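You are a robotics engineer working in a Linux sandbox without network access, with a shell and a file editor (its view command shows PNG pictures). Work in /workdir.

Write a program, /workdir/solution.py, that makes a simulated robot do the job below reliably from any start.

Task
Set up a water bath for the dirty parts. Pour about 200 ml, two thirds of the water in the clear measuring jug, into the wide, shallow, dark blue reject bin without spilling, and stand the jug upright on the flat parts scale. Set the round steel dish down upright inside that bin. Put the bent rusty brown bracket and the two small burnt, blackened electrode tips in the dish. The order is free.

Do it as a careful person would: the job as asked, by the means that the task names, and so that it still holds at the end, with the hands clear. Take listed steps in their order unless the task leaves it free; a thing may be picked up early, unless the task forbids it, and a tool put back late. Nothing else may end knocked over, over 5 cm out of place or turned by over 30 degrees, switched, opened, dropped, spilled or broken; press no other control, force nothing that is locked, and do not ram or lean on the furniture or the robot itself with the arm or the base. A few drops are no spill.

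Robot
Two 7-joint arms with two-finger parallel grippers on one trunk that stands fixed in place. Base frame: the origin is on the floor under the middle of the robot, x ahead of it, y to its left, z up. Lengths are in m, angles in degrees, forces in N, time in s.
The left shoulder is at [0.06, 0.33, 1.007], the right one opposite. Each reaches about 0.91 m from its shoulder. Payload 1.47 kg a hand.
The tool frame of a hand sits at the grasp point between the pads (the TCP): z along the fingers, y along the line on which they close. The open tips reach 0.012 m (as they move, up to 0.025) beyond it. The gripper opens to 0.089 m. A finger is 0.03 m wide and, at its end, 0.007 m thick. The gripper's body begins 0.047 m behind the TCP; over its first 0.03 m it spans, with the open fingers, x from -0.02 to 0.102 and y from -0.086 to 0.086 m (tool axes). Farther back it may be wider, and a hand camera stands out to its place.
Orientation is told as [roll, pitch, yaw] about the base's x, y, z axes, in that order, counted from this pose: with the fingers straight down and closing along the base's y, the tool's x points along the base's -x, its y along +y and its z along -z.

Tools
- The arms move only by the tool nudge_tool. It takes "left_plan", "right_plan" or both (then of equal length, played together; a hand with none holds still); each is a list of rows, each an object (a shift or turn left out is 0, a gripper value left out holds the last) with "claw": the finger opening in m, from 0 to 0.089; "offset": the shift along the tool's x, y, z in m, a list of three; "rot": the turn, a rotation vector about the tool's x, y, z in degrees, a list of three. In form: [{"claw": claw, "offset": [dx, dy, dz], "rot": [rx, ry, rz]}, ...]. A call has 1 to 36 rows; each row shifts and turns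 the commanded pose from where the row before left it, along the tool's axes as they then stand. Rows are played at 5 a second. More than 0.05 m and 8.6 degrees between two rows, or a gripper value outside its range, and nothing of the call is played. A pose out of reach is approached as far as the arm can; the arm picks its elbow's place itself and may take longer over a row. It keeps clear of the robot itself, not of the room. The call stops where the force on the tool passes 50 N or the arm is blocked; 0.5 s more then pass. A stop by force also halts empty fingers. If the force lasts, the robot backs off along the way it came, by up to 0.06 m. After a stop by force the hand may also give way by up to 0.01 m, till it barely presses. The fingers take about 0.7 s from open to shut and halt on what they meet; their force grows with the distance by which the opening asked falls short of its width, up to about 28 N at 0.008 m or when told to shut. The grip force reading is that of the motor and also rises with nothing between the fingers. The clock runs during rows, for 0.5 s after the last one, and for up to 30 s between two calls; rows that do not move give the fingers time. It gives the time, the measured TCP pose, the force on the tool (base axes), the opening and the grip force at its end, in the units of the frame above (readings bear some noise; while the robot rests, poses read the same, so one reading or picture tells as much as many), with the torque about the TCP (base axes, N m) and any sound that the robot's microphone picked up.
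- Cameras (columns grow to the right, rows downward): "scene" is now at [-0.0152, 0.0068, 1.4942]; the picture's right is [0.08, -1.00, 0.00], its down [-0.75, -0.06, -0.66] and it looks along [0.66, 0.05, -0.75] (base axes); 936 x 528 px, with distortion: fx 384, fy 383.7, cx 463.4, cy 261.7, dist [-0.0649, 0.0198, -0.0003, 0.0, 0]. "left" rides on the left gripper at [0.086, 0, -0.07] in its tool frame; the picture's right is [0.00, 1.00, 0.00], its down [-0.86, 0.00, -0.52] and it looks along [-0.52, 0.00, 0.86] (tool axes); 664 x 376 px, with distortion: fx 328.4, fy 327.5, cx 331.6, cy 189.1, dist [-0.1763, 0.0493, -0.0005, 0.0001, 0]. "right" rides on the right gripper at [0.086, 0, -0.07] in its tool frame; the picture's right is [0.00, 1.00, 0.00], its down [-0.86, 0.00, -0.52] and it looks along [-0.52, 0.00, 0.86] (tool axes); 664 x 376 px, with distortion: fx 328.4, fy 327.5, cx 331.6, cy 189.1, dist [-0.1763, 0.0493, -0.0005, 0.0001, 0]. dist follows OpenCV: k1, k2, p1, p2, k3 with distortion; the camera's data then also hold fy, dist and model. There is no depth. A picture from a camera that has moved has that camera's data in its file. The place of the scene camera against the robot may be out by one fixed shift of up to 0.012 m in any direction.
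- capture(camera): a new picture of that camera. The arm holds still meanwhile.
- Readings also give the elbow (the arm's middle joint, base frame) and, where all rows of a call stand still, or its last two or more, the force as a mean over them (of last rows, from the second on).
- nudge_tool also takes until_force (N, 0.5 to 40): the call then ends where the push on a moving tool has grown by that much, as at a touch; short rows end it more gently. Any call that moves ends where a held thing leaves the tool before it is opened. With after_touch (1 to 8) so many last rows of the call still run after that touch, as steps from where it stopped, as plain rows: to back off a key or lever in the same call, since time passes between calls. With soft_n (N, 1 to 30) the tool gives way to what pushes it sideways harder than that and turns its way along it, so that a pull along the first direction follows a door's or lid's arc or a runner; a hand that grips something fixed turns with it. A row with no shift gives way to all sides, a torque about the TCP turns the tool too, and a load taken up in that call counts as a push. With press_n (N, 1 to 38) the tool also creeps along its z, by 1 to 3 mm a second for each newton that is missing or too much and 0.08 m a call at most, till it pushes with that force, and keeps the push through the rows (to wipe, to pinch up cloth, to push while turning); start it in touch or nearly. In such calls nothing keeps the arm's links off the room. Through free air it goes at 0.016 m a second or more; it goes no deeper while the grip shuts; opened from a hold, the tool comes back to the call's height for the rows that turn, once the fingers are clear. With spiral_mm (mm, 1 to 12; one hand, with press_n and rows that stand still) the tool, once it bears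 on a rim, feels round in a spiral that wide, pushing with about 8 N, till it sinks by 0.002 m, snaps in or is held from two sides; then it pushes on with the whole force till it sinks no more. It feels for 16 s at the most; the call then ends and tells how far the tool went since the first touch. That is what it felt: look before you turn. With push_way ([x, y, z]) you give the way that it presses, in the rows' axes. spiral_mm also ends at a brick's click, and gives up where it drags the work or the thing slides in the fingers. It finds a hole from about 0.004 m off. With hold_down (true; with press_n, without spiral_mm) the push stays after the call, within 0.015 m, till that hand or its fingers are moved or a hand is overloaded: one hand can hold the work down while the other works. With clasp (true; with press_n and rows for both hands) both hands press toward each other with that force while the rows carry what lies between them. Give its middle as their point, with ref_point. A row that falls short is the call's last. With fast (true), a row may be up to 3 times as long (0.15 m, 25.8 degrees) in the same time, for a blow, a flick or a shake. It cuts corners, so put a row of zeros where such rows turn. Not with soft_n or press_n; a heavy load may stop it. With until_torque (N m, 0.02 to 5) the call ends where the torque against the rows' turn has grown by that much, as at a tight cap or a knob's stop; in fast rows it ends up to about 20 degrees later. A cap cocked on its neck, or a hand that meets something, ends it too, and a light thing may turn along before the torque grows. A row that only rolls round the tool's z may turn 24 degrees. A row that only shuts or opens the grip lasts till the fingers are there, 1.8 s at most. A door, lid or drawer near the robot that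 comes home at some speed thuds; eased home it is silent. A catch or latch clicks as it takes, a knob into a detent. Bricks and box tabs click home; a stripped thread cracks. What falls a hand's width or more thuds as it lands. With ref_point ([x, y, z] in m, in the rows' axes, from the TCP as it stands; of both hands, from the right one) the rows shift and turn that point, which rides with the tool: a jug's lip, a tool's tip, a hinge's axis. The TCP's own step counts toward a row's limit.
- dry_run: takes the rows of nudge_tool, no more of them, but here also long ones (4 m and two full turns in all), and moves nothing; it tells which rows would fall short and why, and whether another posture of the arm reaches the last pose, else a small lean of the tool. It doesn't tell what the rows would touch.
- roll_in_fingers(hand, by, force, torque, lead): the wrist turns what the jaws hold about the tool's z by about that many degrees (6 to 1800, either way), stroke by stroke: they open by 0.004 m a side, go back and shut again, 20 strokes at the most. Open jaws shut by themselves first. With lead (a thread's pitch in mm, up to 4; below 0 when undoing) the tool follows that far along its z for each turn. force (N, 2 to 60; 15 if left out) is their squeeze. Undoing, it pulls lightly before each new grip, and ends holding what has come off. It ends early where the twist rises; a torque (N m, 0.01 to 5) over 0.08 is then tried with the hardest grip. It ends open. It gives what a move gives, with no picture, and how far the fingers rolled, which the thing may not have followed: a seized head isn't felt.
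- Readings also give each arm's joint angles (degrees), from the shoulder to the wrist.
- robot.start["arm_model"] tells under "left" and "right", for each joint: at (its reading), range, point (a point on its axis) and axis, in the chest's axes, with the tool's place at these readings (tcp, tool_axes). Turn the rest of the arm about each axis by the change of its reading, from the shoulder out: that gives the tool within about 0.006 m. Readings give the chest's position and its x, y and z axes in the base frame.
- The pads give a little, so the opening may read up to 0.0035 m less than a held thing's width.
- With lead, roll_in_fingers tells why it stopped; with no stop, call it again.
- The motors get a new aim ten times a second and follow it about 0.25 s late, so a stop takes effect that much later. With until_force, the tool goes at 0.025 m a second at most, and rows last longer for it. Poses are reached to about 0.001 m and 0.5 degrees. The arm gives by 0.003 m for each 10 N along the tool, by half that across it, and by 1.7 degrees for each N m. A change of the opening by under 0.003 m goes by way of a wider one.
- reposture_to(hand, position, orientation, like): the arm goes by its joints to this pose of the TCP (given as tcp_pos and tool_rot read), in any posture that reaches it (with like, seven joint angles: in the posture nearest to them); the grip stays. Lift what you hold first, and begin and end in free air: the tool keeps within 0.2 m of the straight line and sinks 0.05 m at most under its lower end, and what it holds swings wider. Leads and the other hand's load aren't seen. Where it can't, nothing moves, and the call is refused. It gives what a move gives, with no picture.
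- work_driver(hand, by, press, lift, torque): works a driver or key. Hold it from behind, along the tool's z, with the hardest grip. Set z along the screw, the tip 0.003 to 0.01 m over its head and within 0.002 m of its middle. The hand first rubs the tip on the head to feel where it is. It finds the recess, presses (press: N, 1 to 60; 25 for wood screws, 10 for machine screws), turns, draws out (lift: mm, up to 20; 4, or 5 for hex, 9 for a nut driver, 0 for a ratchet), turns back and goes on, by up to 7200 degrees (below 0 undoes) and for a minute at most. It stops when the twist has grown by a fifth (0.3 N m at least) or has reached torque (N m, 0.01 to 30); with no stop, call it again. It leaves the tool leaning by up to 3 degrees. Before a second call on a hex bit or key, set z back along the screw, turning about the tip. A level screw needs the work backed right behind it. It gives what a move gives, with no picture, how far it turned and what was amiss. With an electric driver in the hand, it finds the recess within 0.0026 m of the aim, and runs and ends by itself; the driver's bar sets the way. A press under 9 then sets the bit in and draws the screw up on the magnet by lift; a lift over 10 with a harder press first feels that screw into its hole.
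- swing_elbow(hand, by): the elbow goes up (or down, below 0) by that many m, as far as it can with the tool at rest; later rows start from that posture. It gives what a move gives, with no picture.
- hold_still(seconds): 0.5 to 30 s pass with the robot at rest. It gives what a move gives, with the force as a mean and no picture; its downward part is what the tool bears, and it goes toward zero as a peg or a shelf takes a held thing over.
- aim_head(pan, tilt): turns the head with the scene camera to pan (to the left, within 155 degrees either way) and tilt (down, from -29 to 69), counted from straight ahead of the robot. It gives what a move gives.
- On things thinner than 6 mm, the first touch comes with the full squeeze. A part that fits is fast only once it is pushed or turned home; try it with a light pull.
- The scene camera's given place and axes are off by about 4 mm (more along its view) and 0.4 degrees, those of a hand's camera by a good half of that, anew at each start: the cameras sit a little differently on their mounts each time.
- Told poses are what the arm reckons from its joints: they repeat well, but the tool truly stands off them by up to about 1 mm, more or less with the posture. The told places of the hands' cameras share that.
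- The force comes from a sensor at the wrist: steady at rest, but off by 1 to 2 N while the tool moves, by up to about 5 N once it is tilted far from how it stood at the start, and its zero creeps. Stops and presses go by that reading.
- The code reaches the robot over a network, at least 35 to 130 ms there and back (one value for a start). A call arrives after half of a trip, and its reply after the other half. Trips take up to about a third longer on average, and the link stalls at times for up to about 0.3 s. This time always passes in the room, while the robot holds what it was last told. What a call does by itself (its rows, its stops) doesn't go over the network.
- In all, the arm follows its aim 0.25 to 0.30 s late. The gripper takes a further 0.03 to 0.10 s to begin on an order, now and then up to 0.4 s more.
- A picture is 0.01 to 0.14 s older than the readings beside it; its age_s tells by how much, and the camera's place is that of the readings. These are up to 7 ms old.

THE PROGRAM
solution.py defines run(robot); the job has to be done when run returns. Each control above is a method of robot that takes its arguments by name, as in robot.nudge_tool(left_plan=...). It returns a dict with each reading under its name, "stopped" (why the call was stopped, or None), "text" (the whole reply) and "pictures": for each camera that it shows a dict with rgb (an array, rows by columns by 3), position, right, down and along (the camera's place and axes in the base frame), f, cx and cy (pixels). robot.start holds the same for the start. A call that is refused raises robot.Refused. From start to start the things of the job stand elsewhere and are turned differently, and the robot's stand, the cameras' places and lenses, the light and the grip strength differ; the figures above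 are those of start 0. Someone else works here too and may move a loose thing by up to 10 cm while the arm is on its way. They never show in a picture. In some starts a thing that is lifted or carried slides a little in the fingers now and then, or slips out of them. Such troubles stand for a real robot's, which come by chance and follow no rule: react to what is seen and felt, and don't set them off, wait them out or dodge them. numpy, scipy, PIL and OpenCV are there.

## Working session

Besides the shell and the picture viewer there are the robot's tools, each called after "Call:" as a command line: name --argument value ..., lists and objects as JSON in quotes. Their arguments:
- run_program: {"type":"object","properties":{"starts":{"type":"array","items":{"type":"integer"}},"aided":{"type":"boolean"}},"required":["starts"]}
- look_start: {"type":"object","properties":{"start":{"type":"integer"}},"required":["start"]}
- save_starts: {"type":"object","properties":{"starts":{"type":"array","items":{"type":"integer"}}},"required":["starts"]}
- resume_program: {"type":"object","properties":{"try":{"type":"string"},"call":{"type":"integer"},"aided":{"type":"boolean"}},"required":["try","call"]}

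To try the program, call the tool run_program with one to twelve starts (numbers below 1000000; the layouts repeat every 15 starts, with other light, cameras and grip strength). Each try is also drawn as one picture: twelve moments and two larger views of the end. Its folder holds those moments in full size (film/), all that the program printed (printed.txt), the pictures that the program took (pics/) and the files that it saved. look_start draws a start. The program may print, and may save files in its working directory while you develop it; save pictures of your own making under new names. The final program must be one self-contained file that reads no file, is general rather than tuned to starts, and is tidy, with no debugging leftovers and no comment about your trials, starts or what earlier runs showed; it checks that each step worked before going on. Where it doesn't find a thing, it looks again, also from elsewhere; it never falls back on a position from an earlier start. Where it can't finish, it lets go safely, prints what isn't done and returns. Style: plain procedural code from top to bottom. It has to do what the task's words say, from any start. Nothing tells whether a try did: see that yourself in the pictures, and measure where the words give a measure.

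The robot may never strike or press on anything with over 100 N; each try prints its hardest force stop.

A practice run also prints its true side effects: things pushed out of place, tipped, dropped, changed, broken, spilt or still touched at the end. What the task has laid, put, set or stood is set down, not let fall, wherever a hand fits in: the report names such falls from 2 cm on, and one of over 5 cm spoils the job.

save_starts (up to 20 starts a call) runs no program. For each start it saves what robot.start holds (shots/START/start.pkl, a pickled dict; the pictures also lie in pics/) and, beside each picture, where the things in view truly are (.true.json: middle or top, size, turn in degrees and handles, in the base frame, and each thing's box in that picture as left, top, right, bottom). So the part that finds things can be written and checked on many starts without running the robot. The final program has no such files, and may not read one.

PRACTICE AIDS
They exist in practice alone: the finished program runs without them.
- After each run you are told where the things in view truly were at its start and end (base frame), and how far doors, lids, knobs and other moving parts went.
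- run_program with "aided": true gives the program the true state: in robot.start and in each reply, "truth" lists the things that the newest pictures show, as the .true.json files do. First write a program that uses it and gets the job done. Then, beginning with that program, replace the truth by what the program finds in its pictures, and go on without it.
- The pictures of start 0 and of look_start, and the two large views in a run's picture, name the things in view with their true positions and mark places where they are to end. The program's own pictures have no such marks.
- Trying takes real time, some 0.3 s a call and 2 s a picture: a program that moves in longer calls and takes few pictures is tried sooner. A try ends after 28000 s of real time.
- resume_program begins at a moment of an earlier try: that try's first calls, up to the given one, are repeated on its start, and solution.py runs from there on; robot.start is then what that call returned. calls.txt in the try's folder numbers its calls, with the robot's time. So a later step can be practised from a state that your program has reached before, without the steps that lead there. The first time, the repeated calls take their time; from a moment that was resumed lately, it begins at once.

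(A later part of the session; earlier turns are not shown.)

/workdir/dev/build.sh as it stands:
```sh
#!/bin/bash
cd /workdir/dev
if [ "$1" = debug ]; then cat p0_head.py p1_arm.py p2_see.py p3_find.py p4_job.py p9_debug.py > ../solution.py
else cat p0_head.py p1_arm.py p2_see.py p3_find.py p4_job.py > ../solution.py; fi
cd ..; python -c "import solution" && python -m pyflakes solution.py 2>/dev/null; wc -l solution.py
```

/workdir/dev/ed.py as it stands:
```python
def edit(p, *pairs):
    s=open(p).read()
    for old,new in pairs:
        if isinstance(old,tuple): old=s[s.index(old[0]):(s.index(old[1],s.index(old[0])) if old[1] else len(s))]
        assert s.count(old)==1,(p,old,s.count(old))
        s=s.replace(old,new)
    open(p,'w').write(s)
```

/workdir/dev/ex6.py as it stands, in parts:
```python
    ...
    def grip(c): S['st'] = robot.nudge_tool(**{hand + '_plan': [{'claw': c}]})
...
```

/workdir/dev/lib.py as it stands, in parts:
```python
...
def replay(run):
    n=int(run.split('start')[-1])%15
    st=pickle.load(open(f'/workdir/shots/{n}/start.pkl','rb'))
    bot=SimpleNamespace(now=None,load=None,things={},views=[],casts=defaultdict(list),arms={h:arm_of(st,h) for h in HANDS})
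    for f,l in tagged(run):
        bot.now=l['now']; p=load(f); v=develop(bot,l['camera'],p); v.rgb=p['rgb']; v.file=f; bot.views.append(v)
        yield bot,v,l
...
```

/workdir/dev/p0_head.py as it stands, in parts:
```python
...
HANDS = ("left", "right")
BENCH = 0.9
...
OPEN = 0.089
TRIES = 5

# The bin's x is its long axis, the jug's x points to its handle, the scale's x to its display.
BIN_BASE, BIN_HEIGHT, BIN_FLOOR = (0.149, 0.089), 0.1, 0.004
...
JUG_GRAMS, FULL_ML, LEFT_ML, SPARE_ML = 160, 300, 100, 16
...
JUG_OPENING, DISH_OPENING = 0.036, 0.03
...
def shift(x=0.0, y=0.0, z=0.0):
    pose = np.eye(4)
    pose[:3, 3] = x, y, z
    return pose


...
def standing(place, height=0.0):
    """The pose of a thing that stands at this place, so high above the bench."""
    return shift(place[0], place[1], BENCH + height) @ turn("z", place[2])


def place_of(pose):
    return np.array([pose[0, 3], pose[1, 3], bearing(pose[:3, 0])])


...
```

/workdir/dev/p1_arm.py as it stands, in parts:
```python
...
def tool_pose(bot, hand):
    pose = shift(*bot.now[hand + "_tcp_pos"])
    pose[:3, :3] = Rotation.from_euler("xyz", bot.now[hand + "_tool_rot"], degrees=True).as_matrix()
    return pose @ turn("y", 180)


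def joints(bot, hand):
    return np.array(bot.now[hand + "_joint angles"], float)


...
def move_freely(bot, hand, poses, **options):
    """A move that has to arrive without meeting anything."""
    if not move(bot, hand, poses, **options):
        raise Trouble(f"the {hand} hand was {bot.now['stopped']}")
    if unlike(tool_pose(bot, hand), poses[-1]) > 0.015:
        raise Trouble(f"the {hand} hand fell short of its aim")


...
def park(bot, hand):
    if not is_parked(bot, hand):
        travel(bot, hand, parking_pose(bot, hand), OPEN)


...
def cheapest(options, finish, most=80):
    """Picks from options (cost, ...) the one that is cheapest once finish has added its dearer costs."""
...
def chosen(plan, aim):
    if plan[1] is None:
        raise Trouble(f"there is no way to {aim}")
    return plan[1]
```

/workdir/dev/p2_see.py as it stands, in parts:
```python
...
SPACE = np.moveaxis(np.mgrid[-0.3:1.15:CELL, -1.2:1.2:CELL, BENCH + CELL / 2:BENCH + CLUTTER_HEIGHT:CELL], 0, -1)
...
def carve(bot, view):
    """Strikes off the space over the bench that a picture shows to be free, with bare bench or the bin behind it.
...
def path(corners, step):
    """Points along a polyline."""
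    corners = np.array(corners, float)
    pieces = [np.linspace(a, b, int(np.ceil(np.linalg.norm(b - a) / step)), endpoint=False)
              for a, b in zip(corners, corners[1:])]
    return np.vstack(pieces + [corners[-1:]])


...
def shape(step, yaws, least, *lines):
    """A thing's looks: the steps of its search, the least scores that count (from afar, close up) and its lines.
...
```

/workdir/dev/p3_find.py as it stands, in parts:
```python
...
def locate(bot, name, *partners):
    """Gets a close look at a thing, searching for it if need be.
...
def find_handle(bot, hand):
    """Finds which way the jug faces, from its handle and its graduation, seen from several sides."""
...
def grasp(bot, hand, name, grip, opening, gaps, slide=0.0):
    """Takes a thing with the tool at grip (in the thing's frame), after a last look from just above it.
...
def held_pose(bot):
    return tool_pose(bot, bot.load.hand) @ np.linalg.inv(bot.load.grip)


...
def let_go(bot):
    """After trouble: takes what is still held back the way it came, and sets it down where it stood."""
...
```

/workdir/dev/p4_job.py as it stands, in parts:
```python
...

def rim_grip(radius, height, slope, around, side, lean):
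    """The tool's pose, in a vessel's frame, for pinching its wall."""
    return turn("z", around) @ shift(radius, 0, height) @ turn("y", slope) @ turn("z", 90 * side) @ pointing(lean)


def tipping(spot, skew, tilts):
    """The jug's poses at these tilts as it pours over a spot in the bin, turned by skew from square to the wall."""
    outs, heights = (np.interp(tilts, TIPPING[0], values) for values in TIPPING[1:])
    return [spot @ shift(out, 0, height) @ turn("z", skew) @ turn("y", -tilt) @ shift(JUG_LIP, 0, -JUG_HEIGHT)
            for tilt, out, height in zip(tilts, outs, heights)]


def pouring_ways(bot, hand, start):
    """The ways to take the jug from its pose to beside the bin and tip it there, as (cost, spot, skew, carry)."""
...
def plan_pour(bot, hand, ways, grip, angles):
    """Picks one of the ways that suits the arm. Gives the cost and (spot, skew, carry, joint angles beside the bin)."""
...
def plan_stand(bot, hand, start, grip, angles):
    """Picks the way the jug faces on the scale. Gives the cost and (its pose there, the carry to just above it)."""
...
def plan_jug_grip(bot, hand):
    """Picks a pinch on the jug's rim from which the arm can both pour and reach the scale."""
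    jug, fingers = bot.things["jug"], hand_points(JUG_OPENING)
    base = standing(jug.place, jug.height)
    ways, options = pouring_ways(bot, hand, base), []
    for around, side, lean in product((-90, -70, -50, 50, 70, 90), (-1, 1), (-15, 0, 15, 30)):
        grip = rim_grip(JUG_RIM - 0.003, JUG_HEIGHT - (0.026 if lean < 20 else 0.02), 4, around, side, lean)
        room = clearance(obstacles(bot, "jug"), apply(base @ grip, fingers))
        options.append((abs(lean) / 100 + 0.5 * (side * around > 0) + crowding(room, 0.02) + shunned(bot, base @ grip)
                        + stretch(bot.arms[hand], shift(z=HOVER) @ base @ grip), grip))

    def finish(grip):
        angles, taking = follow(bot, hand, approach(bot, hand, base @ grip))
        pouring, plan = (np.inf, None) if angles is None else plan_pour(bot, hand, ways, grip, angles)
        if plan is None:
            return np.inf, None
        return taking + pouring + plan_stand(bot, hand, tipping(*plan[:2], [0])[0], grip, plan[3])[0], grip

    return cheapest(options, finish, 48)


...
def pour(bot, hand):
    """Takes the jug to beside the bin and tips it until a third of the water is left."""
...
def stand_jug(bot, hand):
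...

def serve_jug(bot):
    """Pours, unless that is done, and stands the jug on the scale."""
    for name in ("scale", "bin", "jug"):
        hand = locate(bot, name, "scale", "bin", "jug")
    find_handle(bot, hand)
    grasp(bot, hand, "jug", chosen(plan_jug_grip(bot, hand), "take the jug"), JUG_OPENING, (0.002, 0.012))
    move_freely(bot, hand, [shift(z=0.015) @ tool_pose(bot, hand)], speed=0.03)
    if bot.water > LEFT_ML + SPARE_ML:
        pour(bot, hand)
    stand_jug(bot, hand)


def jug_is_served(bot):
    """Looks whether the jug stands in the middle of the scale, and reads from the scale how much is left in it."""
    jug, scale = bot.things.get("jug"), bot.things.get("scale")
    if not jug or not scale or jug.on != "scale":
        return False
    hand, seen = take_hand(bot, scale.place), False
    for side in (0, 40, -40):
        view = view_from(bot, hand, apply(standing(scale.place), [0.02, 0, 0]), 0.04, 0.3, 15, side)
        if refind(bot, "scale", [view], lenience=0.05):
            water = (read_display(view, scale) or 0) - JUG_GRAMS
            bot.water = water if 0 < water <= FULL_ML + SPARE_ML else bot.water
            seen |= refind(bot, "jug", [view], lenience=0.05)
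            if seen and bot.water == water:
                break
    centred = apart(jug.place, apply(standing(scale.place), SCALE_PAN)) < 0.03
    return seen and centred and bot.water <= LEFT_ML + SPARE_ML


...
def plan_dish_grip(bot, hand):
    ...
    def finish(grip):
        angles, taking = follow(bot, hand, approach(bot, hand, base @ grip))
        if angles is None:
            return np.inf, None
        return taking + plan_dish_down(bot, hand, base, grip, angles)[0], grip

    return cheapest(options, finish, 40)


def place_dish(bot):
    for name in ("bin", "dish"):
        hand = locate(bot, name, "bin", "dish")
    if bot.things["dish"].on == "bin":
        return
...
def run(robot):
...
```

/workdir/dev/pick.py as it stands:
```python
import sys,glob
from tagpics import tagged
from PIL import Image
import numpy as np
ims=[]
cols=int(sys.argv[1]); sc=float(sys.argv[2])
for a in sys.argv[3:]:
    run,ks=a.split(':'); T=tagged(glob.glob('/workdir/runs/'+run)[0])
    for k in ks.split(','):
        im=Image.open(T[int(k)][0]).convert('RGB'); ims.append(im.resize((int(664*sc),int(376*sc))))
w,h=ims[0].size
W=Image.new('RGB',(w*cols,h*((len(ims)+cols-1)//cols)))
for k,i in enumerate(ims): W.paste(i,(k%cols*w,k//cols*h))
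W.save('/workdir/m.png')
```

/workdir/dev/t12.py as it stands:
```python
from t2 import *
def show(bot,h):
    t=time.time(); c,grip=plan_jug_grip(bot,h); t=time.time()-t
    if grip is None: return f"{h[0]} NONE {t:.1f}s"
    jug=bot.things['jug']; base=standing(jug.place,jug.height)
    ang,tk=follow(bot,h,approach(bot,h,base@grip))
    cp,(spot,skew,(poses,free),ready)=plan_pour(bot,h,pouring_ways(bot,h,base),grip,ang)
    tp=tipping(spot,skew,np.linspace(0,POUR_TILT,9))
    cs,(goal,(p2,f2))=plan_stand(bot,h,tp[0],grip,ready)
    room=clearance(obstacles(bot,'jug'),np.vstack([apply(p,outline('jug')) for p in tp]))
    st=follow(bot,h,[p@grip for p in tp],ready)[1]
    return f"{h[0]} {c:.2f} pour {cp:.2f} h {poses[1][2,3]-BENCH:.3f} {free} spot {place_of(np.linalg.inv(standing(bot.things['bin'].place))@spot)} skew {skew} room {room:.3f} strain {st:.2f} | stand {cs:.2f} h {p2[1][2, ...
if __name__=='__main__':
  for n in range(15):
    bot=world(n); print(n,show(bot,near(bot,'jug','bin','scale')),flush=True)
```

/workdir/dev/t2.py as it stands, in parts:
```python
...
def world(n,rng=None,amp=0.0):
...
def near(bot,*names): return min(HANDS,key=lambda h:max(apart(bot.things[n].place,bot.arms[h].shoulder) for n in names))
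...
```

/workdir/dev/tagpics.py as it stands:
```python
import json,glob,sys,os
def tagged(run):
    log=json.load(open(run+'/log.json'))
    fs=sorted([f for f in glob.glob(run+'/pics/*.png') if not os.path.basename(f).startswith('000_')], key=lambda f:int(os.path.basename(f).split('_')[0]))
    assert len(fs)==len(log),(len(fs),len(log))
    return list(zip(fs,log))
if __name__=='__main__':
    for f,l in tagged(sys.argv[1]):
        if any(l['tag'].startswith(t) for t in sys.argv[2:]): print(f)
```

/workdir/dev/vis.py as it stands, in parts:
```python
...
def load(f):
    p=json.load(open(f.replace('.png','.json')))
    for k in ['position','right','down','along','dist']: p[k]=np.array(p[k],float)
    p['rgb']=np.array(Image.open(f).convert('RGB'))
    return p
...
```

```bash
cd /workdir/dev; cat > /tmp/l9.py <<'E'
import sys; sys.path.insert(0,'/workdir/dev')
from t12 import *
for n in (9,4,14):
    bot=world(n); print({k:v.place for k,v in bot.things.items()})
    for h in HANDS: print(show(bot,h))
    h='right'; base=standing(bot.things['jug'].place)
    W=sorted(pouring_ways(bot,h,base),key=lambda w:w[0])
    for c,spot,skew,(P,free) in W[:8]:
        print(f"{c:.2f}",place_of(np.linalg.inv(standing(bot.things['bin'].place))@spot),skew,f"{P[1][2,3]-BENCH:.3f}",place_of(P[-1]))
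E
python /tmp/l9.py
```

```text
{'bin': array([  0.616,   0.174, -20.   ]), 'scale': array([ 0.61 , -0.304,  0.   ]), 'jug': array([  0.548,  -0.118, 152.   ]), 'dish': array([0.588, 0.489, 8.   ]), 'bracket': array([  0.9  ,   0.336, -32.   ]), 'first tip': array([   0.464,    0.527, -145.   ]), 'second tip': array([ 0.485,  0.731, 93.   ])}
l NONE 1.9s
r 4.24 pour 2.53 h 0.130 True spot [ -0.105   0.    180.   ] skew -15 room 0.023 strain 0.00 | stand 1.56 h 0.130 True 5.0s
0.80 [  0.04   -0.045 -90.   ] 0 0.025 [   0.582   -0.037 -110.   ]
0.82 [  0.     -0.045 -90.   ] 0 0.025 [   0.544   -0.023 -110.   ]
0.82 [  0.04   -0.045 -90.   ] -15 0.025 [   0.566   -0.029 -125.   ]
0.82 [  0.08   -0.045 -90.   ] 0 0.025 [   0.619   -0.051 -110.   ]
0.83 [  0.08   -0.045 -90.   ] -15 0.025 [   0.603   -0.042 -125.   ]
0.85 [  0.     -0.045 -90.   ] -15 0.025 [   0.528   -0.015 -125.   ]
0.86 [ -0.04   -0.045 -90.   ] 0 0.025 [   0.507   -0.01  -110.   ]
0.90 [ -0.04   -0.045 -90.   ] -15 0.025 [   0.49    -0.001 -125.   ]
{'bin': array([  0.692,   0.218, 179.   ]), 'scale': array([ 0.71 , -0.328,  0.   ]), 'jug': array([ 0.647, -0.108, 15.   ]), 'dish': array([0.613, 0.465, 3.   ]), 'bracket': array([   0.796,    0.459, -153.   ]), 'first tip': array([   0.642,    0.581, -107.   ]), 'second tip': array([  0.611,   0.762, 160.   ])}
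l NONE 0.7s
r 2.83 pour 2.23 h 0.025 True spot [ 0.08   0.045 90.   ] skew 30 room 0.020 strain 0.21 | stand 0.30 h 0.025 True 1.9s
0.89 [ 0.04   0.045 90.   ] 0 0.025 [  0.648   0.009 -91.   ]
0.90 [ 0.     0.045 90.   ] 0 0.025 [  0.688   0.008 -91.   ]
0.90 [ 0.08   0.045 90.   ] 0 0.025 [  0.608   0.009 -91.   ]
0.91 [ 0.04   0.045 90.   ] 15 0.025 [  0.666   0.011 -76.   ]
0.91 [ 0.08   0.045 90.   ] 15 0.025 [  0.627   0.011 -76.   ]
0.93 [ 0.     0.045 90.   ] 15 0.025 [  0.706   0.01  -76.   ]
0.94 [-0.04   0.045 90.   ] 0 0.025 [  0.728   0.007 -91.   ]
0.97 [-0.04   0.045 90.   ] 15 0.025 [  0.746   0.009 -76.   ]
{'bin': array([  0.568,   0.16 , -68.   ]), 'scale': array([ 0.61 , -0.318,  0.   ]), 'jug': array([   0.591,   -0.119, -180.   ]), 'dish': array([  0.502,   0.467, -73.   ]), 'bracket': array([ 0.754,  0.462, 50.   ]), 'first tip': array([  0.704,   0.56 , -23.   ]), 'second tip': array([  0.636,   0.685, -19.   ])}
l NONE 1.7s
r 2.56 pour 1.05 h 0.025 True spot [0.105 0.    0.   ] skew 15 room 0.023 strain 0.00 | stand 0.37 h 0.025 True 3.7s
0.82 [0.105 0.    0.   ] -15 0.025 [  0.651  -0.095 -83.   ]
0.84 [0.105 0.    0.   ] 0 0.025 [  0.669  -0.09  -68.   ]
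0.92 [0.105 0.    0.   ] -30 0.025 [  0.633  -0.095 -98.   ]
0.99 [0.105 0.    0.   ] 15 0.025 [  0.685  -0.081 -53.   ]
1.26 [0.105 0.    0.   ] 30 0.025 [  0.698  -0.069 -38.   ]
2.09 [  0.08   -0.045 -90.   ] 0 0.130 [   0.403    0.007 -158.   ]
2.13 [  0.08   -0.045 -90.   ] -15 0.130 [   0.399    0.025 -173.   ]
2.15 [  0.04   -0.045 -90.   ] 0 0.130 [   0.388    0.044 -158.   ]
```

```bash
cd /workdir/dev; cat > /tmp/e.py <<'E'
import sys; sys.path.insert(0,'/workdir/dev')
from ed import edit
edit('p0_head.py',("TRIES = 5\n","TRIES = 5\nREGRIP_COST = 2.5\n"))
edit('p4_job.py',
 ('''def rim_grip(''','''def is_poured(bot):
    return bot.water <= LEFT_ML + SPARE_ML


def rim_grip('''),
 ('''    """Picks a pinch on the jug's rim from which the arm can both pour and reach the scale."""''',
  '''    """Picks a pinch on the jug's rim for what is left to do. After pouring, the scale may be left to a new grip."""'''),
 ("ways, options = pouring_ways(bot, hand, base), []","ways, options = [] if is_poured(bot) else pouring_ways(bot, hand, base), []"),
 (("        pouring, plan = (np.inf, None) if angles is None", "    return cheapest(options, finish, 48)"),
  '''        if angles is None:
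            return np.inf, None
        if is_poured(bot):
            return taking + plan_stand(bot, hand, base, grip, angles)[0], grip
        pouring, plan = plan_pour(bot, hand, ways, grip, angles)
        if plan is None:
            return np.inf, None
        spot, skew, _, ready = plan
        return taking + pouring + min(REGRIP_COST, plan_stand(bot, hand, *tipping(spot, skew, [0]), grip, ready)[0]), grip

'''),
 (('''def serve_jug(''','''def jug_is_served('''),'''def serve_jug(bot):
    """Pours, unless that is done, and stands the jug on the scale, or back on the bench if it takes a new grip."""
    for name in ("scale", "bin", "jug"):
        hand = locate(bot, name, "scale", "bin", "jug")
    find_handle(bot, hand)
    plans = {hand: plan_jug_grip(bot, hand) for hand in HANDS}
    hand, idle = sorted(HANDS, key=lambda hand: plans[hand][0])
    park(bot, idle)
    grasp(bot, hand, "jug", chosen(plans[hand], "take the jug"), JUG_OPENING, (0.002, 0.012))
    move_freely(bot, hand, [shift(z=0.015) @ tool_pose(bot, hand)], speed=0.03)
    if not is_poured(bot):
        pour(bot, hand)
        if plan_stand(bot, hand, held_pose(bot), bot.load.grip, joints(bot, hand))[0] > REGRIP_COST:
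            return let_go(bot)
    stand_jug(bot, hand)


'''),
 ("return seen and centred and bot.water <= LEFT_ML + SPARE_ML","return seen and centred and is_poured(bot)"))
edit('t12.py',('''    cs,(goal,(p2,f2))=plan_stand(bot,h,tp[0],grip,ready)
''','''    cs,pl=plan_stand(bot,h,tp[0],grip,ready); p2,f2=pl[1] if pl else ([np.eye(4)]*2,None)
'''),("bot=world(n); print(n,show(bot,near(bot,'jug','bin','scale')),flush=True)","bot=world(n); [print(n,show(bot,h),flush=True) for h in HANDS]"))
E
python /tmp/e.py && ./build.sh && python t12.py | grep -v NONE
cat > t13.py <<'E'
# planner with the clutter carved from recorded pictures
from t12 import *
from multiprocessing import Pool
def one(run):
    n=int(run.split('start')[-1])%15; w=world(n); unseen=np.ones(SPACE.shape[:3],bool)
    for bot,v,l in replay(run):
        if l['tag'].startswith('grasp'): break
        bot.unseen=unseen; carve(bot,v); unseen=bot.unseen
    w.clutter=bot.clutter
    return run[-11:]+' '+str(n)+' '+min((show(w,h) for h in HANDS),key=lambda s:99 if 'NONE' in s else float(s.split()[1]))
if __name__=='__main__':
    R=sorted(glob.glob('/workdir/runs/01[346]_*'))
    with Pool(4) as p:
        for s in p.imap(one,R): print(s,flush=True)
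E
nproc; OMP_NUM_THREADS=1 timeout 550 python t13.py
```

```text
1396 solution.py
0 r 1.45 pour 0.84 h 0.025 True spot [ -0.04   -0.045 -90.   ] skew 15 room 0.023 strain 0.00 | stand 0.30 h 0.025 True 2.8s
1 l 1.62 pour 1.02 h 0.025 True spot [  0.08   -0.045 -90.   ] skew -15 room 0.023 strain 0.01 | stand 0.30 h 0.025 True 3.1s
2 l 8.69 pour 2.50 h 0.100 True spot [ 0.105 -0.     0.   ] skew 15 room 0.023 strain 0.00 | stand inf h -0.900 None 0.5s
2 r 1.94 pour 1.14 h 0.025 True spot [ 0.08   0.045 90.   ] skew 15 room 0.023 strain 0.00 | stand 0.30 h 0.025 True 3.8s
3 r 1.05 pour 0.75 h 0.025 True spot [ -0.04   -0.045 -90.   ] skew 15 room 0.023 strain 0.00 | stand 0.30 h 0.025 True 5.9s
4 l 3.90 pour 1.10 h 0.025 True spot [ 0.08   0.045 90.   ] skew 15 room 0.023 strain 0.08 | stand inf h -0.900 None 0.7s
4 r 2.83 pour 2.23 h 0.025 True spot [ 0.08   0.045 90.   ] skew 30 room 0.020 strain 0.21 | stand 0.30 h 0.025 True 1.8s
5 l 4.56 pour 1.06 h 0.025 True spot [ -0.08   -0.045 -90.   ] skew -30 room 0.020 strain 0.00 | stand inf h -0.900 None 0.6s
5 r 1.64 pour 0.84 h 0.025 True spot [ -0.08   -0.045 -90.   ] skew 15 room 0.023 strain 0.00 | stand 0.30 h 0.025 True 5.3s
6 l 17.76 pour 12.86 h 0.130 False spot [0.105 0.    0.   ] skew -30 room 0.001 strain 0.11 | stand inf h -0.900 None 0.7s
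6 r 1.47 pour 1.01 h 0.025 True spot [ -0.105   0.    180.   ] skew 30 room 0.020 strain 0.00 | stand 0.30 h 0.025 True 2.9s
7 r 1.06 pour 0.76 h 0.025 True spot [0.105 0.    0.   ] skew 0 room 0.026 strain 0.00 | stand 0.30 h 0.025 True 4.3s
8 r 1.10 pour 0.79 h 0.025 True spot [0.105 0.    0.   ] skew 15 room 0.023 strain 0.00 | stand 0.30 h 0.025 True 3.4s
9 l 3.48 pour 0.82 h 0.025 True spot [  0.     -0.045 -90.   ] skew 0 room 0.026 strain 0.00 | stand inf h -0.900 None 1.7s
9 r 4.24 pour 2.53 h 0.130 True spot [ -0.105   0.    180.   ] skew -15 room 0.023 strain 0.00 | stand 1.56 h 0.130 True 4.7s
10 r 1.63 pour 1.19 h 0.025 True spot [ 0.     0.045 90.   ] skew 0 room 0.026 strain 0.00 | stand 0.43 h 0.025 True 5.0s
11 r 0.93 pour 0.63 h 0.025 True spot [ -0.08   -0.045 -90.   ] skew 15 room 0.023 strain 0.00 | stand 0.30 h 0.025 True 1.9s
12 l 3.51 pour 0.71 h 0.025 True spot [ 0.105  0.    -0.   ] skew 0 room 0.026 strain 0.02 | stand inf h -0.900 None 2.2s
12 r 1.46 pour 0.92 h 0.025 True spot [ 0.105  0.    -0.   ] skew 30 room 0.020 strain 0.00 | stand 0.39 h 0.025 True 3.9s
13 r 1.48 pour 0.76 h 0.025 True spot [ -0.105   0.    180.   ] skew 0 room 0.026 strain 0.00 | stand 0.54 h 0.045 True 5.1s
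14 l 5.53 pour 2.23 h 0.130 True spot [  0.04   -0.045 -90.   ] skew 15 room 0.023 strain 0.00 | stand inf h -0.900 None 1.8s
14 r 2.56 pour 1.05 h 0.025 True spot [0.105 0.    0.   ] skew 15 room 0.023 strain 0.00 | stand 0.37 h 0.025 True 4.6s
2
013_start22 7 r 1.06 pour 0.76 h 0.025 True spot [0.105 0.    0.   ] skew 0 room 0.026 strain 0.00 | stand 0.30 h 0.025 True 12.5s
013_start27 12 r 1.46 pour 0.92 h 0.025 True spot [ 0.105  0.    -0.   ] skew 30 room 0.020 strain 0.00 | stand 0.39 h 0.025 True 7.6s
013_start30 0 r 2.08 pour 0.84 h 0.025 True spot [ -0.04   -0.045 -90.   ] skew 15 room 0.023 strain 0.00 | stand 0.94 h 0.025 False 10.0s
013_start32 2 r 1.94 pour 1.14 h 0.025 True spot [ 0.08   0.045 90.   ] skew 15 room 0.023 strain 0.00 | stand 0.30 h 0.025 True 9.9s
013_start33 3 r 1.05 pour 0.75 h 0.025 True spot [ -0.04   -0.045 -90.   ] skew 15 room 0.023 strain 0.00 | stand 0.30 h 0.025 True 14.5s
013_start34 4 r 2.83 pour 2.23 h 0.025 True spot [ 0.08   0.045 90.   ] skew 30 room 0.020 strain 0.21 | stand 0.30 h 0.025 True 4.6s
013_start35 5 r 1.64 pour 0.84 h 0.025 True spot [ -0.08   -0.045 -90.   ] skew 15 room 0.023 strain 0.00 | stand 0.30 h 0.025 True 12.4s
013_start36 6 r 1.47 pour 1.01 h 0.025 True spot [ -0.105   0.    180.   ] skew 30 room 0.020 strain 0.00 | stand 0.30 h 0.025 True 8.5s
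014_start28 13 r 1.48 pour 0.76 h 0.025 True spot [ -0.105   0.    180.   ] skew 0 room 0.026 strain 0.00 | stand 0.54 h 0.045 True 10.4s
014_start37 7 r 1.06 pour 0.76 h 0.025 True spot [0.105 0.    0.   ] skew 0 room 0.026 strain 0.00 | stand 0.30 h 0.025 True 11.4s
014_start38 8 r 1.10 pour 0.79 h 0.025 True spot [0.105 0.    0.   ] skew 15 room 0.023 strain 0.00 | stand 0.30 h 0.025 True 9.6s
014_start39 9 l 3.48 pour 0.82 h 0.025 True spot [  0.     -0.045 -90.   ] skew 0 room 0.026 strain 0.00 | stand inf h -0.900 None 4.9s
014_start40 10 r 2.84 pour 0.89 h 0.025 True spot [-0.04   0.045 90.   ] skew 0 room 0.026 strain 0.00 | stand 1.45 h 0.025 False 18.9s
014_start41 11 r 0.93 pour 0.63 h 0.025 True spot [ -0.08   -0.045 -90.   ] skew 15 room 0.023 strain 0.00 | stand 0.30 h 0.025 True 4.9s
014_start42 12 r 1.46 pour 0.92 h 0.025 True spot [ 0.105  0.    -0.   ] skew 30 room 0.020 strain 0.00 | stand 0.39 h 0.025 True 9.6s
014_start49 4 r 2.83 pour 2.23 h 0.025 True spot [ 0.08   0.045 90.   ] skew 30 room 0.020 strain 0.21 | stand 0.30 h 0.025 True 4.4s
016_start39 9 l 3.48 pour 0.82 h 0.025 True spot [  0.     -0.045 -90.   ] skew 0 room 0.026 strain 0.00 | stand inf h -0.900 None 4.7s
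016_start45 0 r 1.45 pour 0.84 h 0.025 True spot [ -0.04   -0.045 -90.   ] skew 15 room 0.023 strain 0.00 | stand 0.30 h 0.025 True 7.7s
016_start46 1 l 1.68 pour 1.08 h 0.025 True spot [  0.04   -0.045 -90.   ] skew -30 room 0.020 strain 0.00 | stand 0.30 h 0.025 True 8.0s
016_start47 2 r 1.94 pour 1.14 h 0.025 True spot [ 0.08   0.045 90.   ] skew 15 room 0.023 strain 0.00 | stand 0.30 h 0.025 True 10.0s
016_start48 3 r 1.05 pour 0.75 h 0.025 True spot [ -0.04   -0.045 -90.   ] skew 15 room 0.023 strain 0.00 | stand 0.30 h 0.025 True 15.3s
016_start50 5 r 1.64 pour 0.84 h 0.025 True spot [ -0.08   -0.045 -90.   ] skew 15 room 0.023 strain 0.00 | stand 0.30 h 0.025 True 11.8s
016_start52 7 r 1.06 pour 0.76 h 0.025 True spot [0.105 0.    0.   ] skew 0 room 0.026 strain 0.00 | stand 0.30 h 0.025 True 10.9s
016_start64 4 r 2.83 pour 2.23 h 0.025 True spot [ 0.08   0.045 90.   ] skew 30 room 0.020 strain 0.21 | stand 0.30 h 0.025 True 4.2s
```

```bash
cd /workdir/dev; ./build.sh debug
```

```text
1485 solution.py
```

Call:
run_program --starts '[39,46,52,79,55,59]' --aided true

```text
start 39: the program ran to its end; ended at 621 s after 335 calls; force stops 0; side effects: none; picture: runs/020_start39/film.png
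truly, at the start (base frame, m): measuring jug middle [0.534, -0.11, 0.972], turned 152.0 degrees; blue reject bin middle [0.616, 0.174, 0.95], turned -110.0 degrees; parts scale pan top [0.592, -0.304, 0.918], turned 90.0 degrees; steel parts dish middle [0.588, 0.489, 0.921], turned 8.0 degrees; reject bin top [0.616, 0.174, 0.904], turned -110.0 degrees; bent rusty bracket middle [0.9, 0.336, 0.911], turned -32.0 degrees; burnt electrode tip middle [0.464, 0.527, 0.909], turned -145.0 degrees; burnt electrode tip middle [0.485, 0.731, 0.909], turned 93.0 degrees
truly, at the end (base frame, m): measuring jug middle [0.6, -0.321, 0.99], turned -59.0 degrees; blue reject bin middle [0.616, 0.174, 0.95], turned -110.0 degrees; parts scale pan top [0.592, -0.304, 0.918], turned 90.0 degrees; steel parts dish middle [0.641, 0.17, 0.925], turned -100.0 degrees; reject bin top [0.616, 0.174, 0.904], turned -110.0 degrees; bent rusty bracket middle [0.636, 0.181, 0.929], turned -128.0 degrees; burnt electrode tip middle [0.65, 0.139, 0.927], turned 151.0 degrees; burnt electrode tip middle [0.677, 0.166, 0.927], turned 17.0 degrees
truly, parts that move: parts scale tare button slides from 0 (shut) to 2 (open) mm: -0 at the start, -0 to -0 on the way, -0 at the end
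Trouble: the bin is out of sight.
The water bath is set up.
clock 621.4 pictures 69 water 90

start 46: the program ran to its end; ended at 385 s after 204 calls; force stops 0; side effects: none; picture: runs/020_start46/film.png
truly, at the start (base frame, m): measuring jug middle [0.68, 0.274, 0.972], turned -122.0 degrees; blue reject bin middle [0.427, 0.497, 0.95], turned -25.0 degrees; parts scale pan top [0.783, 0.124, 0.918], turned 135.0 degrees; steel parts dish middle [0.223, 0.668, 0.921], turned 135.0 degrees; reject bin top [0.427, 0.497, 0.904], turned -25.0 degrees
truly, at the end (base frame, m): measuring jug middle [0.792, 0.109, 0.99], turned -54.0 degrees; blue reject bin middle [0.427, 0.497, 0.95], turned -25.0 degrees; steel parts dish middle [0.41, 0.475, 0.925], turned 157.0 degrees; reject bin top [0.427, 0.497, 0.904], turned -25.0 degrees; bent rusty bracket middle [0.403, 0.458, 0.929], turned -20.0 degrees; burnt electrode tip middle [0.434, 0.487, 0.927], turned -161.0 degrees; burnt electrode tip middle [0.402, 0.503, 0.927], turned 39.0 degrees
truly, parts that move: parts scale tare button slides from 0 (shut) to 2 (open) mm: -0 at the start, -0 to -0 on the way, -0 at the end
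Trouble: the left hand was stopped in row 4 (left hand): the held thing left the tool; the commanded pose is now the measured one.
The water bath is set up.
clock 385.4 pictures 43 water 99

start 52: the program ran to its end; ended at 486 s after 247 calls; force stops 0; side effects: none; picture: runs/020_start52/film.png
truly, at the start (base frame, m): measuring jug middle [0.517, -0.33, 0.972], turned -164.0 degrees; blue reject bin middle [0.512, 0.05, 0.95], turned 180.0 degrees; parts scale pan top [0.592, -0.544, 0.918], turned 90.0 degrees; steel parts dish middle [0.739, 0.242, 0.921], turned -123.0 degrees; reject bin top [0.512, 0.05, 0.904], turned 180.0 degrees; bent rusty bracket middle [0.819, 0.434, 0.911], turned 68.0 degrees; burnt electrode tip middle [0.462, 0.566, 0.909], turned 140.0 degrees; burnt electrode tip middle [0.689, 0.56, 0.909], turned 55.0 degrees
truly, at the end (base frame, m): measuring jug middle [0.591, -0.556, 0.99], turned -97.0 degrees; blue reject bin middle [0.512, 0.05, 0.95], turned 180.0 degrees; parts scale pan top [0.592, -0.544, 0.918], turned 90.0 degrees; steel parts dish middle [0.521, 0.0, 0.925], turned -170.0 degrees; reject bin top [0.512, 0.05, 0.904], turned 180.0 degrees; bent rusty bracket middle [0.532, -0.016, 0.929], turned 34.0 degrees; burnt electrode tip middle [0.482, 0.011, 0.927], turned 80.0 degrees; burnt electrode tip middle [0.51, 0.035, 0.927], turned -35.0 degrees
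truly, parts that move: parts scale tare button slides from 0 (shut) to 2 (open) mm: -0 at the start, -0 to -0 on the way, -0 at the end
Trouble: the fingers got no hold of the bracket.
Trouble: the left hand was stopped in row 5 (left hand): the held thing left the tool; the commanded pose is now the measured one.
The water bath is set up.
clock 485.8 pictures 47 water 91

start 79: the program ran to its end; ended at 410 s after 223 calls; force stops 0; side effects: none; picture: runs/020_start79/film.png
truly, at the start (base frame, m): measuring jug middle [0.662, -0.104, 0.972], turned 15.0 degrees; blue reject bin middle [0.692, 0.218, 0.95], turned 89.0 degrees; parts scale pan top [0.692, -0.328, 0.918], turned 90.0 degrees; steel parts dish middle [0.613, 0.465, 0.921], turned 3.0 degrees; reject bin top [0.692, 0.218, 0.904], turned 89.0 degrees; bent rusty bracket middle [0.796, 0.459, 0.911], turned -153.0 degrees; burnt electrode tip middle [0.642, 0.581, 0.909], turned -107.0 degrees; burnt electrode tip middle [0.611, 0.762, 0.909], turned 160.0 degrees
truly, at the end (base frame, m): measuring jug middle [0.697, -0.344, 0.99], turned -62.0 degrees; blue reject bin middle [0.692, 0.218, 0.95], turned 89.0 degrees; parts scale pan top [0.692, -0.328, 0.918], turned 90.0 degrees; steel parts dish middle [0.719, 0.221, 0.925], turned 95.0 degrees; reject bin top [0.692, 0.218, 0.904], turned 89.0 degrees; bent rusty bracket middle [0.731, 0.225, 0.929], turned -49.0 degrees; burnt electrode tip middle [0.71, 0.184, 0.927], turned 76.0 degrees; burnt electrode tip middle [0.682, 0.216, 0.927], turned -78.0 degrees
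truly, parts that move: parts scale tare button slides from 0 (shut) to 2 (open) mm: -0 at the start, -0 to -0 on the way, -0 at the end
Trouble: the left hand was stopped in row 2 (left hand): the held thing left the tool; the commanded pose is now the measured one.
The water bath is set up.
clock 409.8 pictures 42 water 111

start 55: the program ran to its end; ended at 398 s after 205 calls; force stops 0; side effects: none; picture: runs/020_start55/film.png
truly, at the start (base frame, m): measuring jug middle [0.591, -0.395, 0.972], turned 151.0 degrees; blue reject bin middle [0.513, -0.141, 0.95], turned 105.0 degrees; parts scale pan top [0.542, -0.635, 0.918], turned 90.0 degrees; steel parts dish middle [0.526, 0.12, 0.921], turned -90.0 degrees; reject bin top [0.513, -0.141, 0.904], turned 105.0 degrees; bent rusty bracket middle [0.783, 0.158, 0.911], turned -27.0 degrees; burnt electrode tip middle [0.532, 0.457, 0.909], turned -69.0 degrees; burnt electrode tip middle [0.61, 0.322, 0.909], turned 44.0 degrees
truly, at the end (base frame, m): measuring jug middle [0.555, -0.646, 0.99], turned -36.0 degrees; blue reject bin middle [0.513, -0.141, 0.95], turned 105.0 degrees; parts scale pan top [0.542, -0.635, 0.918], turned 90.0 degrees; steel parts dish middle [0.535, -0.137, 0.925], turned -67.0 degrees; reject bin top [0.513, -0.141, 0.904], turned 105.0 degrees; bent rusty bracket middle [0.548, -0.141, 0.929], turned 57.0 degrees; burnt electrode tip middle [0.5, -0.123, 0.927], turned -107.0 degrees; burnt electrode tip middle [0.521, -0.093, 0.927], turned -26.0 degrees
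truly, parts that move: parts scale tare button slides from 0 (shut) to 2 (open) mm: -0 at the start, -0 to -0 on the way, -0 at the end
The water bath is set up.
clock 397.6 pictures 41 water 93

start 59: the program ran to its end; ended at 431 s after 226 calls; force stops 0; side effects: none; picture: runs/020_start59/film.png
truly, at the start (base frame, m): measuring jug middle [0.575, -0.119, 0.972], turned -180.0 degrees; blue reject bin middle [0.568, 0.16, 0.95], turned -158.0 degrees; parts scale pan top [0.592, -0.318, 0.918], turned 90.0 degrees; steel parts dish middle [0.502, 0.467, 0.921], turned -73.0 degrees; reject bin top [0.568, 0.16, 0.904], turned -158.0 degrees; bent rusty bracket middle [0.754, 0.462, 0.911], turned 50.0 degrees; burnt electrode tip middle [0.704, 0.56, 0.909], turned -23.0 degrees; burnt electrode tip middle [0.636, 0.685, 0.909], turned -19.0 degrees
truly, at the end (base frame, m): measuring jug middle [0.594, -0.329, 0.99], turned -71.0 degrees; blue reject bin middle [0.568, 0.16, 0.95], turned -158.0 degrees; parts scale pan top [0.592, -0.318, 0.918], turned 90.0 degrees; steel parts dish middle [0.57, 0.191, 0.925], turned -152.0 degrees; reject bin top [0.568, 0.16, 0.904], turned -158.0 degrees; bent rusty bracket middle [0.572, 0.204, 0.929], turned -30.0 degrees; burnt electrode tip middle [0.57, 0.158, 0.927], turned -133.0 degrees; burnt electrode tip middle [0.539, 0.177, 0.927], turned -177.0 degrees
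truly, parts that move: parts scale tare button slides from 0 (shut) to 2 (open) mm: -0 at the start, -0 to -0 on the way, -0 at the end
Trouble: the fingers got no hold of the bracket.
The water bath is set up.
clock 430.9 pictures 43 water 98
```

```bash
cd /workdir/runs; for r in 020_*; do echo "=== $r"; grep -n -B6 -A3 TROUBLE $r/trace.txt | cut -c1-210; grep "carry jug\|DISPLAY" $r/trace.txt | cut -c1-120; done
```

```text
=== 020_start39
35-  87.8    carry jug free True height 0.025 to [   0.545   -0.024 -109.5  ]
36-  93.8 look #10 left carry_jug<carry_jug
37-  95.5 look #11 scene bin_has_moved<outer
38-  95.5    refind bin False [  0.615   0.174 -19.5  ] on bench err 1mm yaw 0 | 0.34@82 0.32@2 0.31@5 0.28@55 0.1s
39-  95.5 look #12 left bin_has_moved<outer
40-  95.5    refind bin False [  0.615   0.174 -19.5  ] on bench err 1mm yaw 0 | 0.21@20 0.21@20 0.19@102 0.15@149 0.1s
41:  95.5 !! TROUBLE Trouble('the bin is out of sight')
42- 101.5    move the force on the tool changed by as much as w off [-0.015  0.007  0.008] tcp [ 0.544 -0.056  1.019] z [ 0.28 -0.01 -0.96] gap 0.0059 F [0.2, -0.7, -2.9] q [41, 18, 1, 89, -12, 61, -120]
43- 114.6 look #13 right view_from<close_in
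44- 114.6    refind scale True [ 0.608 -0.303  0.   ] on bench err 2mm yaw 0 | 0.62@0 0.37@1 0.23@126 0.15@44 0.1s
--
65- 166.1    plan pour into the bin: cost 0.66
66- 166.1    carry jug free True height 0.025 to [   0.583   -0.037 -109.5  ]
67- 170.9 look #20 left carry_jug<carry_jug
68- 172.2 look #21 scene bin_has_moved<outer
69- 172.2    refind bin True [  0.621   0.173 -18.75 ] on bench err 6mm yaw 1 | 0.43@0 0.43@1 0.37@47 0.36@87 0.1s
70- 172.2    bin moved False
71: 195.3 !! TROUBLE None
72- 198.5    move the force on the tool changed by as much as w off [0.004 0.004 0.023] tcp [ 0.529 -0.061  1.034] z [ 0.08 -0.01 -1.  ] gap 0.0053 F [0.0, 0.3, -1.5] q [44, 24, -4, 75, -1, 77, -54]
73- 212.3 look #22 right view_from<close_in
74- 212.3    refind scale True [ 0.608 -0.304  0.   ] on bench err 2mm yaw 0 | 0.61@0 0.37@0 0.16@96 0.15@80 0.1s
  87.8    carry jug free True height 0.025 to [   0.545   -0.024 -109.5  ]
 166.1    carry jug free True height 0.025 to [   0.583   -0.037 -109.5  ]
 251.3    carry jug free True height 0.025 to [   0.59    -0.304 -128.1  ]
 268.2    DISPLAY 295
 313.6    carry jug free True height 0.045 to [  0.599  -0.02  -64.5  ]
 343.9    carry jug free True height 0.026 to [  0.589  -0.303 -64.5  ]
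 360.5    DISPLAY 250
 589.2    DISPLAY 250
=== 020_start46
54- 146.7    move  off [-0.  0.  0.] tcp [0.264 0.966 0.935] z [ 0.03  0.17 -0.99] gap 0.0755 F [0.3, 0.0, 0.3] q [-73, 33, 1, 79, -2, 58, 11]
55- 148.3    shut 0.0481
56- 148.3    GRASPED bracket tcp [0.264 0.966 0.935] z [ 0.03  0.17 -0.99] gap 0.0481 F [0.3, -0.2, 0.2] q [-73, 33, 1, 79, -2, 58, 11]
57- 148.3    lay free False room 0.0051 carry 0.050 tilt 10 0.6s
58- 148.3    plan reach into the dish: cost 4.02
59- 152.2    move the held thing left the tool; the commanded p off [ 0.044  0.303 -0.028] tcp [0.264 0.961 0.985] z [ 0.03  0.16 -0.99] gap 0.0 F [-0.1, -0.1, 0.4] q [-72, 31, 1, 74, -2, 66, 10]
60: 152.2 !! TROUBLE Trouble('the left hand was stopped in row 4 (left hand): the held thing left the tool; the commanded pose is now the measured one')
61- 162.3 look #16 left view_from<close_in
62- 162.3    refind dish True [0.224 0.668 0.   ] on bench err 1mm | 0.81@0 0.38@7 0.32@21 0.24@21 0.0s
63- 169.0    move  off [0. 0. 0.] tcp [0.239 0.884 1.07 ] z [ 0.22  0.69 -0.69] gap 0.0884 F [0.9, -0.1, 0.5] q [-66, -6, -6, 128, -2, 12, 1]
  73.0    carry jug free True height 0.025 to [  0.613   0.418 -54.75 ]
 102.2    carry jug free True height 0.025 to [  0.784   0.124 -54.95 ]
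 119.3    DISPLAY 259
 364.1    DISPLAY 259
=== 020_start52
56- 148.8    grip opening 0.072 clutter 1.13 0.1s
57- 148.8    plan take the bracket: cost 4.77
58- 161.0    move  off [ 0.001 -0.     0.   ] tcp [0.818 0.428 0.994] z [ 0.32  0.76 -0.57] gap 0.072 F [0.0, 0.1, 0.4] q [9, 52, -8, 54, -51, 65, 91]
59- 161.0 look #16 left grasp<outer
60- 161.0    refind bracket True [ 0.819  0.437 67.5  ] on bench err 4mm yaw -0 | 0.74@0 0.58@24 0.58@13 0.27@17 0.0s
61- 162.5    move the force on the tool changed by as much as w off [ 0.001 -0.003  0.064] tcp [0.817 0.427 0.993] z [ 0.32  0.75 -0.58] gap 0.072 F [-1.5, -2.0, 0.3] q [9, 51, -8, 54, -51, 65, 91]
62: 163.4 !! TROUBLE Trouble('the fingers got no hold of the bracket')
63- 172.8    move  off [-0. -0. -0.] tcp [0.674 0.253 1.096] z [ 0.65 -0.09 -0.75] gap 0.0888 F [-0.2, 0.4, 0.0] q [6, 0, 1, 113, 1, 25, -1]
64- 172.8 look #17 left view_from<close_in
65- 172.8    refind dish True [0.741 0.244 0.   ] on bench err 3mm | 0.79@0 0.41@6 0.28@21 0.28@30 0.0s
--
74- 196.1    move  off [0. 0. 0.] tcp [0.815 0.437 0.937] z [ 0.46 -0.18 -0.87] gap 0.076 F [-0.5, 0.0, 0.3] q [-13, 44, 2, 68, 20, 44, -44]
75- 197.9    shut 0.048
76- 197.9    GRASPED bracket tcp [0.815 0.437 0.937] z [ 0.46 -0.18 -0.87] gap 0.048 F [-0.4, -0.1, 0.0] q [-13, 44, 2, 68, 20, 44, -44]
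77- 197.9    lay free False room 0.0051 carry 0.100 tilt 10 0.5s
78- 197.9    plan reach into the dish: cost 3.18
79- 203.6    move the held thing left the tool; the commanded p off [0.042 0.192 0.023] tcp [0.79  0.433 1.037] z [ 0.47 -0.18 -0.87] gap 0.0 F [-0.2, 0.3, 0.1] q [-13, 35, 2, 66, 18, 54, -41]
80: 203.6 !! TROUBLE Trouble('the left hand was stopped in row 5 (left hand): the held thing left the tool; the commanded pose is now the measured one')
81- 214.2    move  off [-0.001 -0.     0.   ] tcp [0.673 0.252 1.097] z [ 0.66 -0.08 -0.75] gap 0.0888 F [-0.3, 0.1, 0.1] q [5, 0, 2, 114, 0, 25, 0]
82- 214.2 look #20 left view_from<close_in
83- 214.2    refind dish True [0.74  0.241 0.   ] on bench err 2mm | 0.79@0 0.39@7 0.30@19 0.27@28 0.0s
  81.0    carry jug free True height 0.025 to [  0.51   -0.217 -90.75 ]
 112.0    carry jug free True height 0.025 to [  0.594  -0.542 -90.8  ]
 130.1    DISPLAY 251
 444.5    DISPLAY 251
=== 020_start55
  76.4    carry jug free True height 0.025 to [  0.568  -0.347 -75.   ]
 113.8    carry jug free False height 0.025 to [  0.541  -0.638 -35.201]
 137.3    DISPLAY 253
 370.3    DISPLAY 253
=== 020_start59
56- 146.0    plan take the bracket: cost 0.27
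57- 156.4    move  off [ 0. -0.  0.] tcp [0.755 0.46  0.996] z [ 0.22  0.26 -0.94] gap 0.0722 F [-0.4, -0.2, -0.3] q [-6, 37, -1, 65, -14, 63, 48]
58- 156.4 look #15 left grasp<outer
59- 156.4    refind bracket True [ 0.753  0.461 50.   ] on bench err 2mm yaw 0 | 0.78@0 0.37@11 0.30@8 0.30@10 0.0s
60- 160.0    move  off [-0.  0.  0.] tcp [0.751 0.459 0.931] z [ 0.22  0.26 -0.94] gap 0.0722 F [0.0, 0.1, 0.0] q [-6, 38, -2, 75, -15, 53, 50]
61- 161.4    shut 0.0
62: 164.5 !! TROUBLE Trouble('the fingers got no hold of the bracket')
63- 172.5    move  off [-0. -0.  0.] tcp [0.435 0.446 1.097] z [ 0.63  0.2  -0.75] gap 0.0889 F [-0.4, -0.1, -0.4] q [-17, -47, 0, 152, -1, 34, 1]
64- 172.5 look #16 left view_from<close_in
65- 172.5    refind dish True [0.501 0.466 0.   ] on bench err 1mm | 0.80@0 0.50@6 0.27@23 0.24@18 0.0s
  72.5    carry jug free True height 0.025 to [  0.685  -0.078 -52.5  ]
 104.6    carry jug free False height 0.025 to [  0.59   -0.315 -72.601]
 128.3    DISPLAY 258
 400.6    DISPLAY 258
=== 020_start79
59- 148.1    move  off [ 0.     0.001 -0.001] tcp [0.79  0.457 0.93 ] z [ 0.44  0.23 -0.87] gap 0.0721 F [0.7, 0.4, 0.6] q [-6, 38, -3, 81, -14, 34, 29]
60- 149.8    shut 0.0441
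61- 149.8    GRASPED bracket tcp [0.79  0.457 0.932] z [ 0.44  0.23 -0.87] gap 0.0441 F [0.8, 0.8, 2.9] q [-6, 38, -3, 81, -14, 34, 29]
62- 149.8    lay free False room 0.0071 carry 0.050 tilt 10 0.5s
63- 149.8    plan reach into the dish: cost 2.94
64- 152.5    move the held thing left the tool; the commanded p off [ 0.169  0.001 -0.05 ] tcp [0.79  0.456 0.964] z [ 0.44  0.23 -0.87] gap 0.0 F [0.7, 0.7, 0.6] q [-6, 36, -3, 79, -13, 38, 28]
65: 152.5 !! TROUBLE Trouble('the left hand was stopped in row 2 (left hand): the held thing left the tool; the commanded pose is now the measured one')
66- 163.9    move  off [0. 0. 0.] tcp [0.548 0.452 1.097] z [ 0.64  0.17 -0.75] gap 0.0889 F [0.8, 0.8, 0.9] q [-14, -22, 0, 136, -1, 25, 1]
67- 163.9 look #16 left view_from<close_in
68- 163.9    refind dish True [0.611 0.465 0.   ] on bench err 2mm | 0.76@0 0.25@25 0.24@25 0.21@17 0.0s
  70.6    carry jug free True height 0.025 to [  0.643   0.021 -61.5  ]
 100.8    carry jug free True height 0.025 to [  0.692  -0.328 -61.45 ]
 117.4    DISPLAY 271
 378.1    DISPLAY 271
```

```bash
cd /workdir/dev; python pick.py 3 0.8 '020_start39:10,11,12,20,21' '020_start52:16'; grep -h -A4 "plan take the bracket" ../runs/01[234]_start{22,37}/trace.txt | grep "plan take\|move" | cut -c1-200
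```

```text
 122.1    plan take the bracket: cost 3.84
 142.7    plan take the bracket: cost 4.17
 153.2    move  off [-0.001 -0.001 -0.   ] tcp [0.815 0.433 0.936] z [ 0.59 -0.25 -0.77] gap 0.076 F [-1.4, 0.5, -1.3] q [-17, 41, 8, 78, 32, 32, -58]
 120.7    plan take the bracket: cost 4.89
 132.9    move  off [ 0.001 -0.001 -0.   ] tcp [0.818 0.432 1.001] z [ 0.66 -0.27 -0.71] gap 0.076 F [-1.9, 0.8, -1.2] q [-18, 36, 8, 78, 37, 33, -60]
 137.3    move  off [-0.     0.    -0.001] tcp [0.816 0.434 0.935] z [ 0.65 -0.27 -0.71] gap 0.076 F [-2.3, 0.8, -1.3] q [-20, 40, 12, 82, 41, 26, -68]
 215.7    plan take the bracket: cost 4.41
 227.6    move  off [ 0.    -0.001  0.001] tcp [0.82  0.427 0.995] z [ 0.31  0.76 -0.57] gap 0.072 F [0.1, -0.1, -0.4] q [9, 53, -6, 51, -52, 67, 91]
 247.9    plan take the bracket: cost 4.32
 257.9    move  off [-0.    -0.    -0.001] tcp [0.818 0.437 1.001] z [ 0.59 -0.25 -0.77] gap 0.0759 F [0.0, -0.4, -0.1] q [-16, 38, 6, 72, 30, 40, -53]
 261.5    move  off [0. 0. 0.] tcp [0.816 0.436 0.937] z [ 0.6  -0.24 -0.76] gap 0.0759 F [0.0, -0.3, -0.2] q [-17, 41, 8, 78, 33, 32, -59]
```

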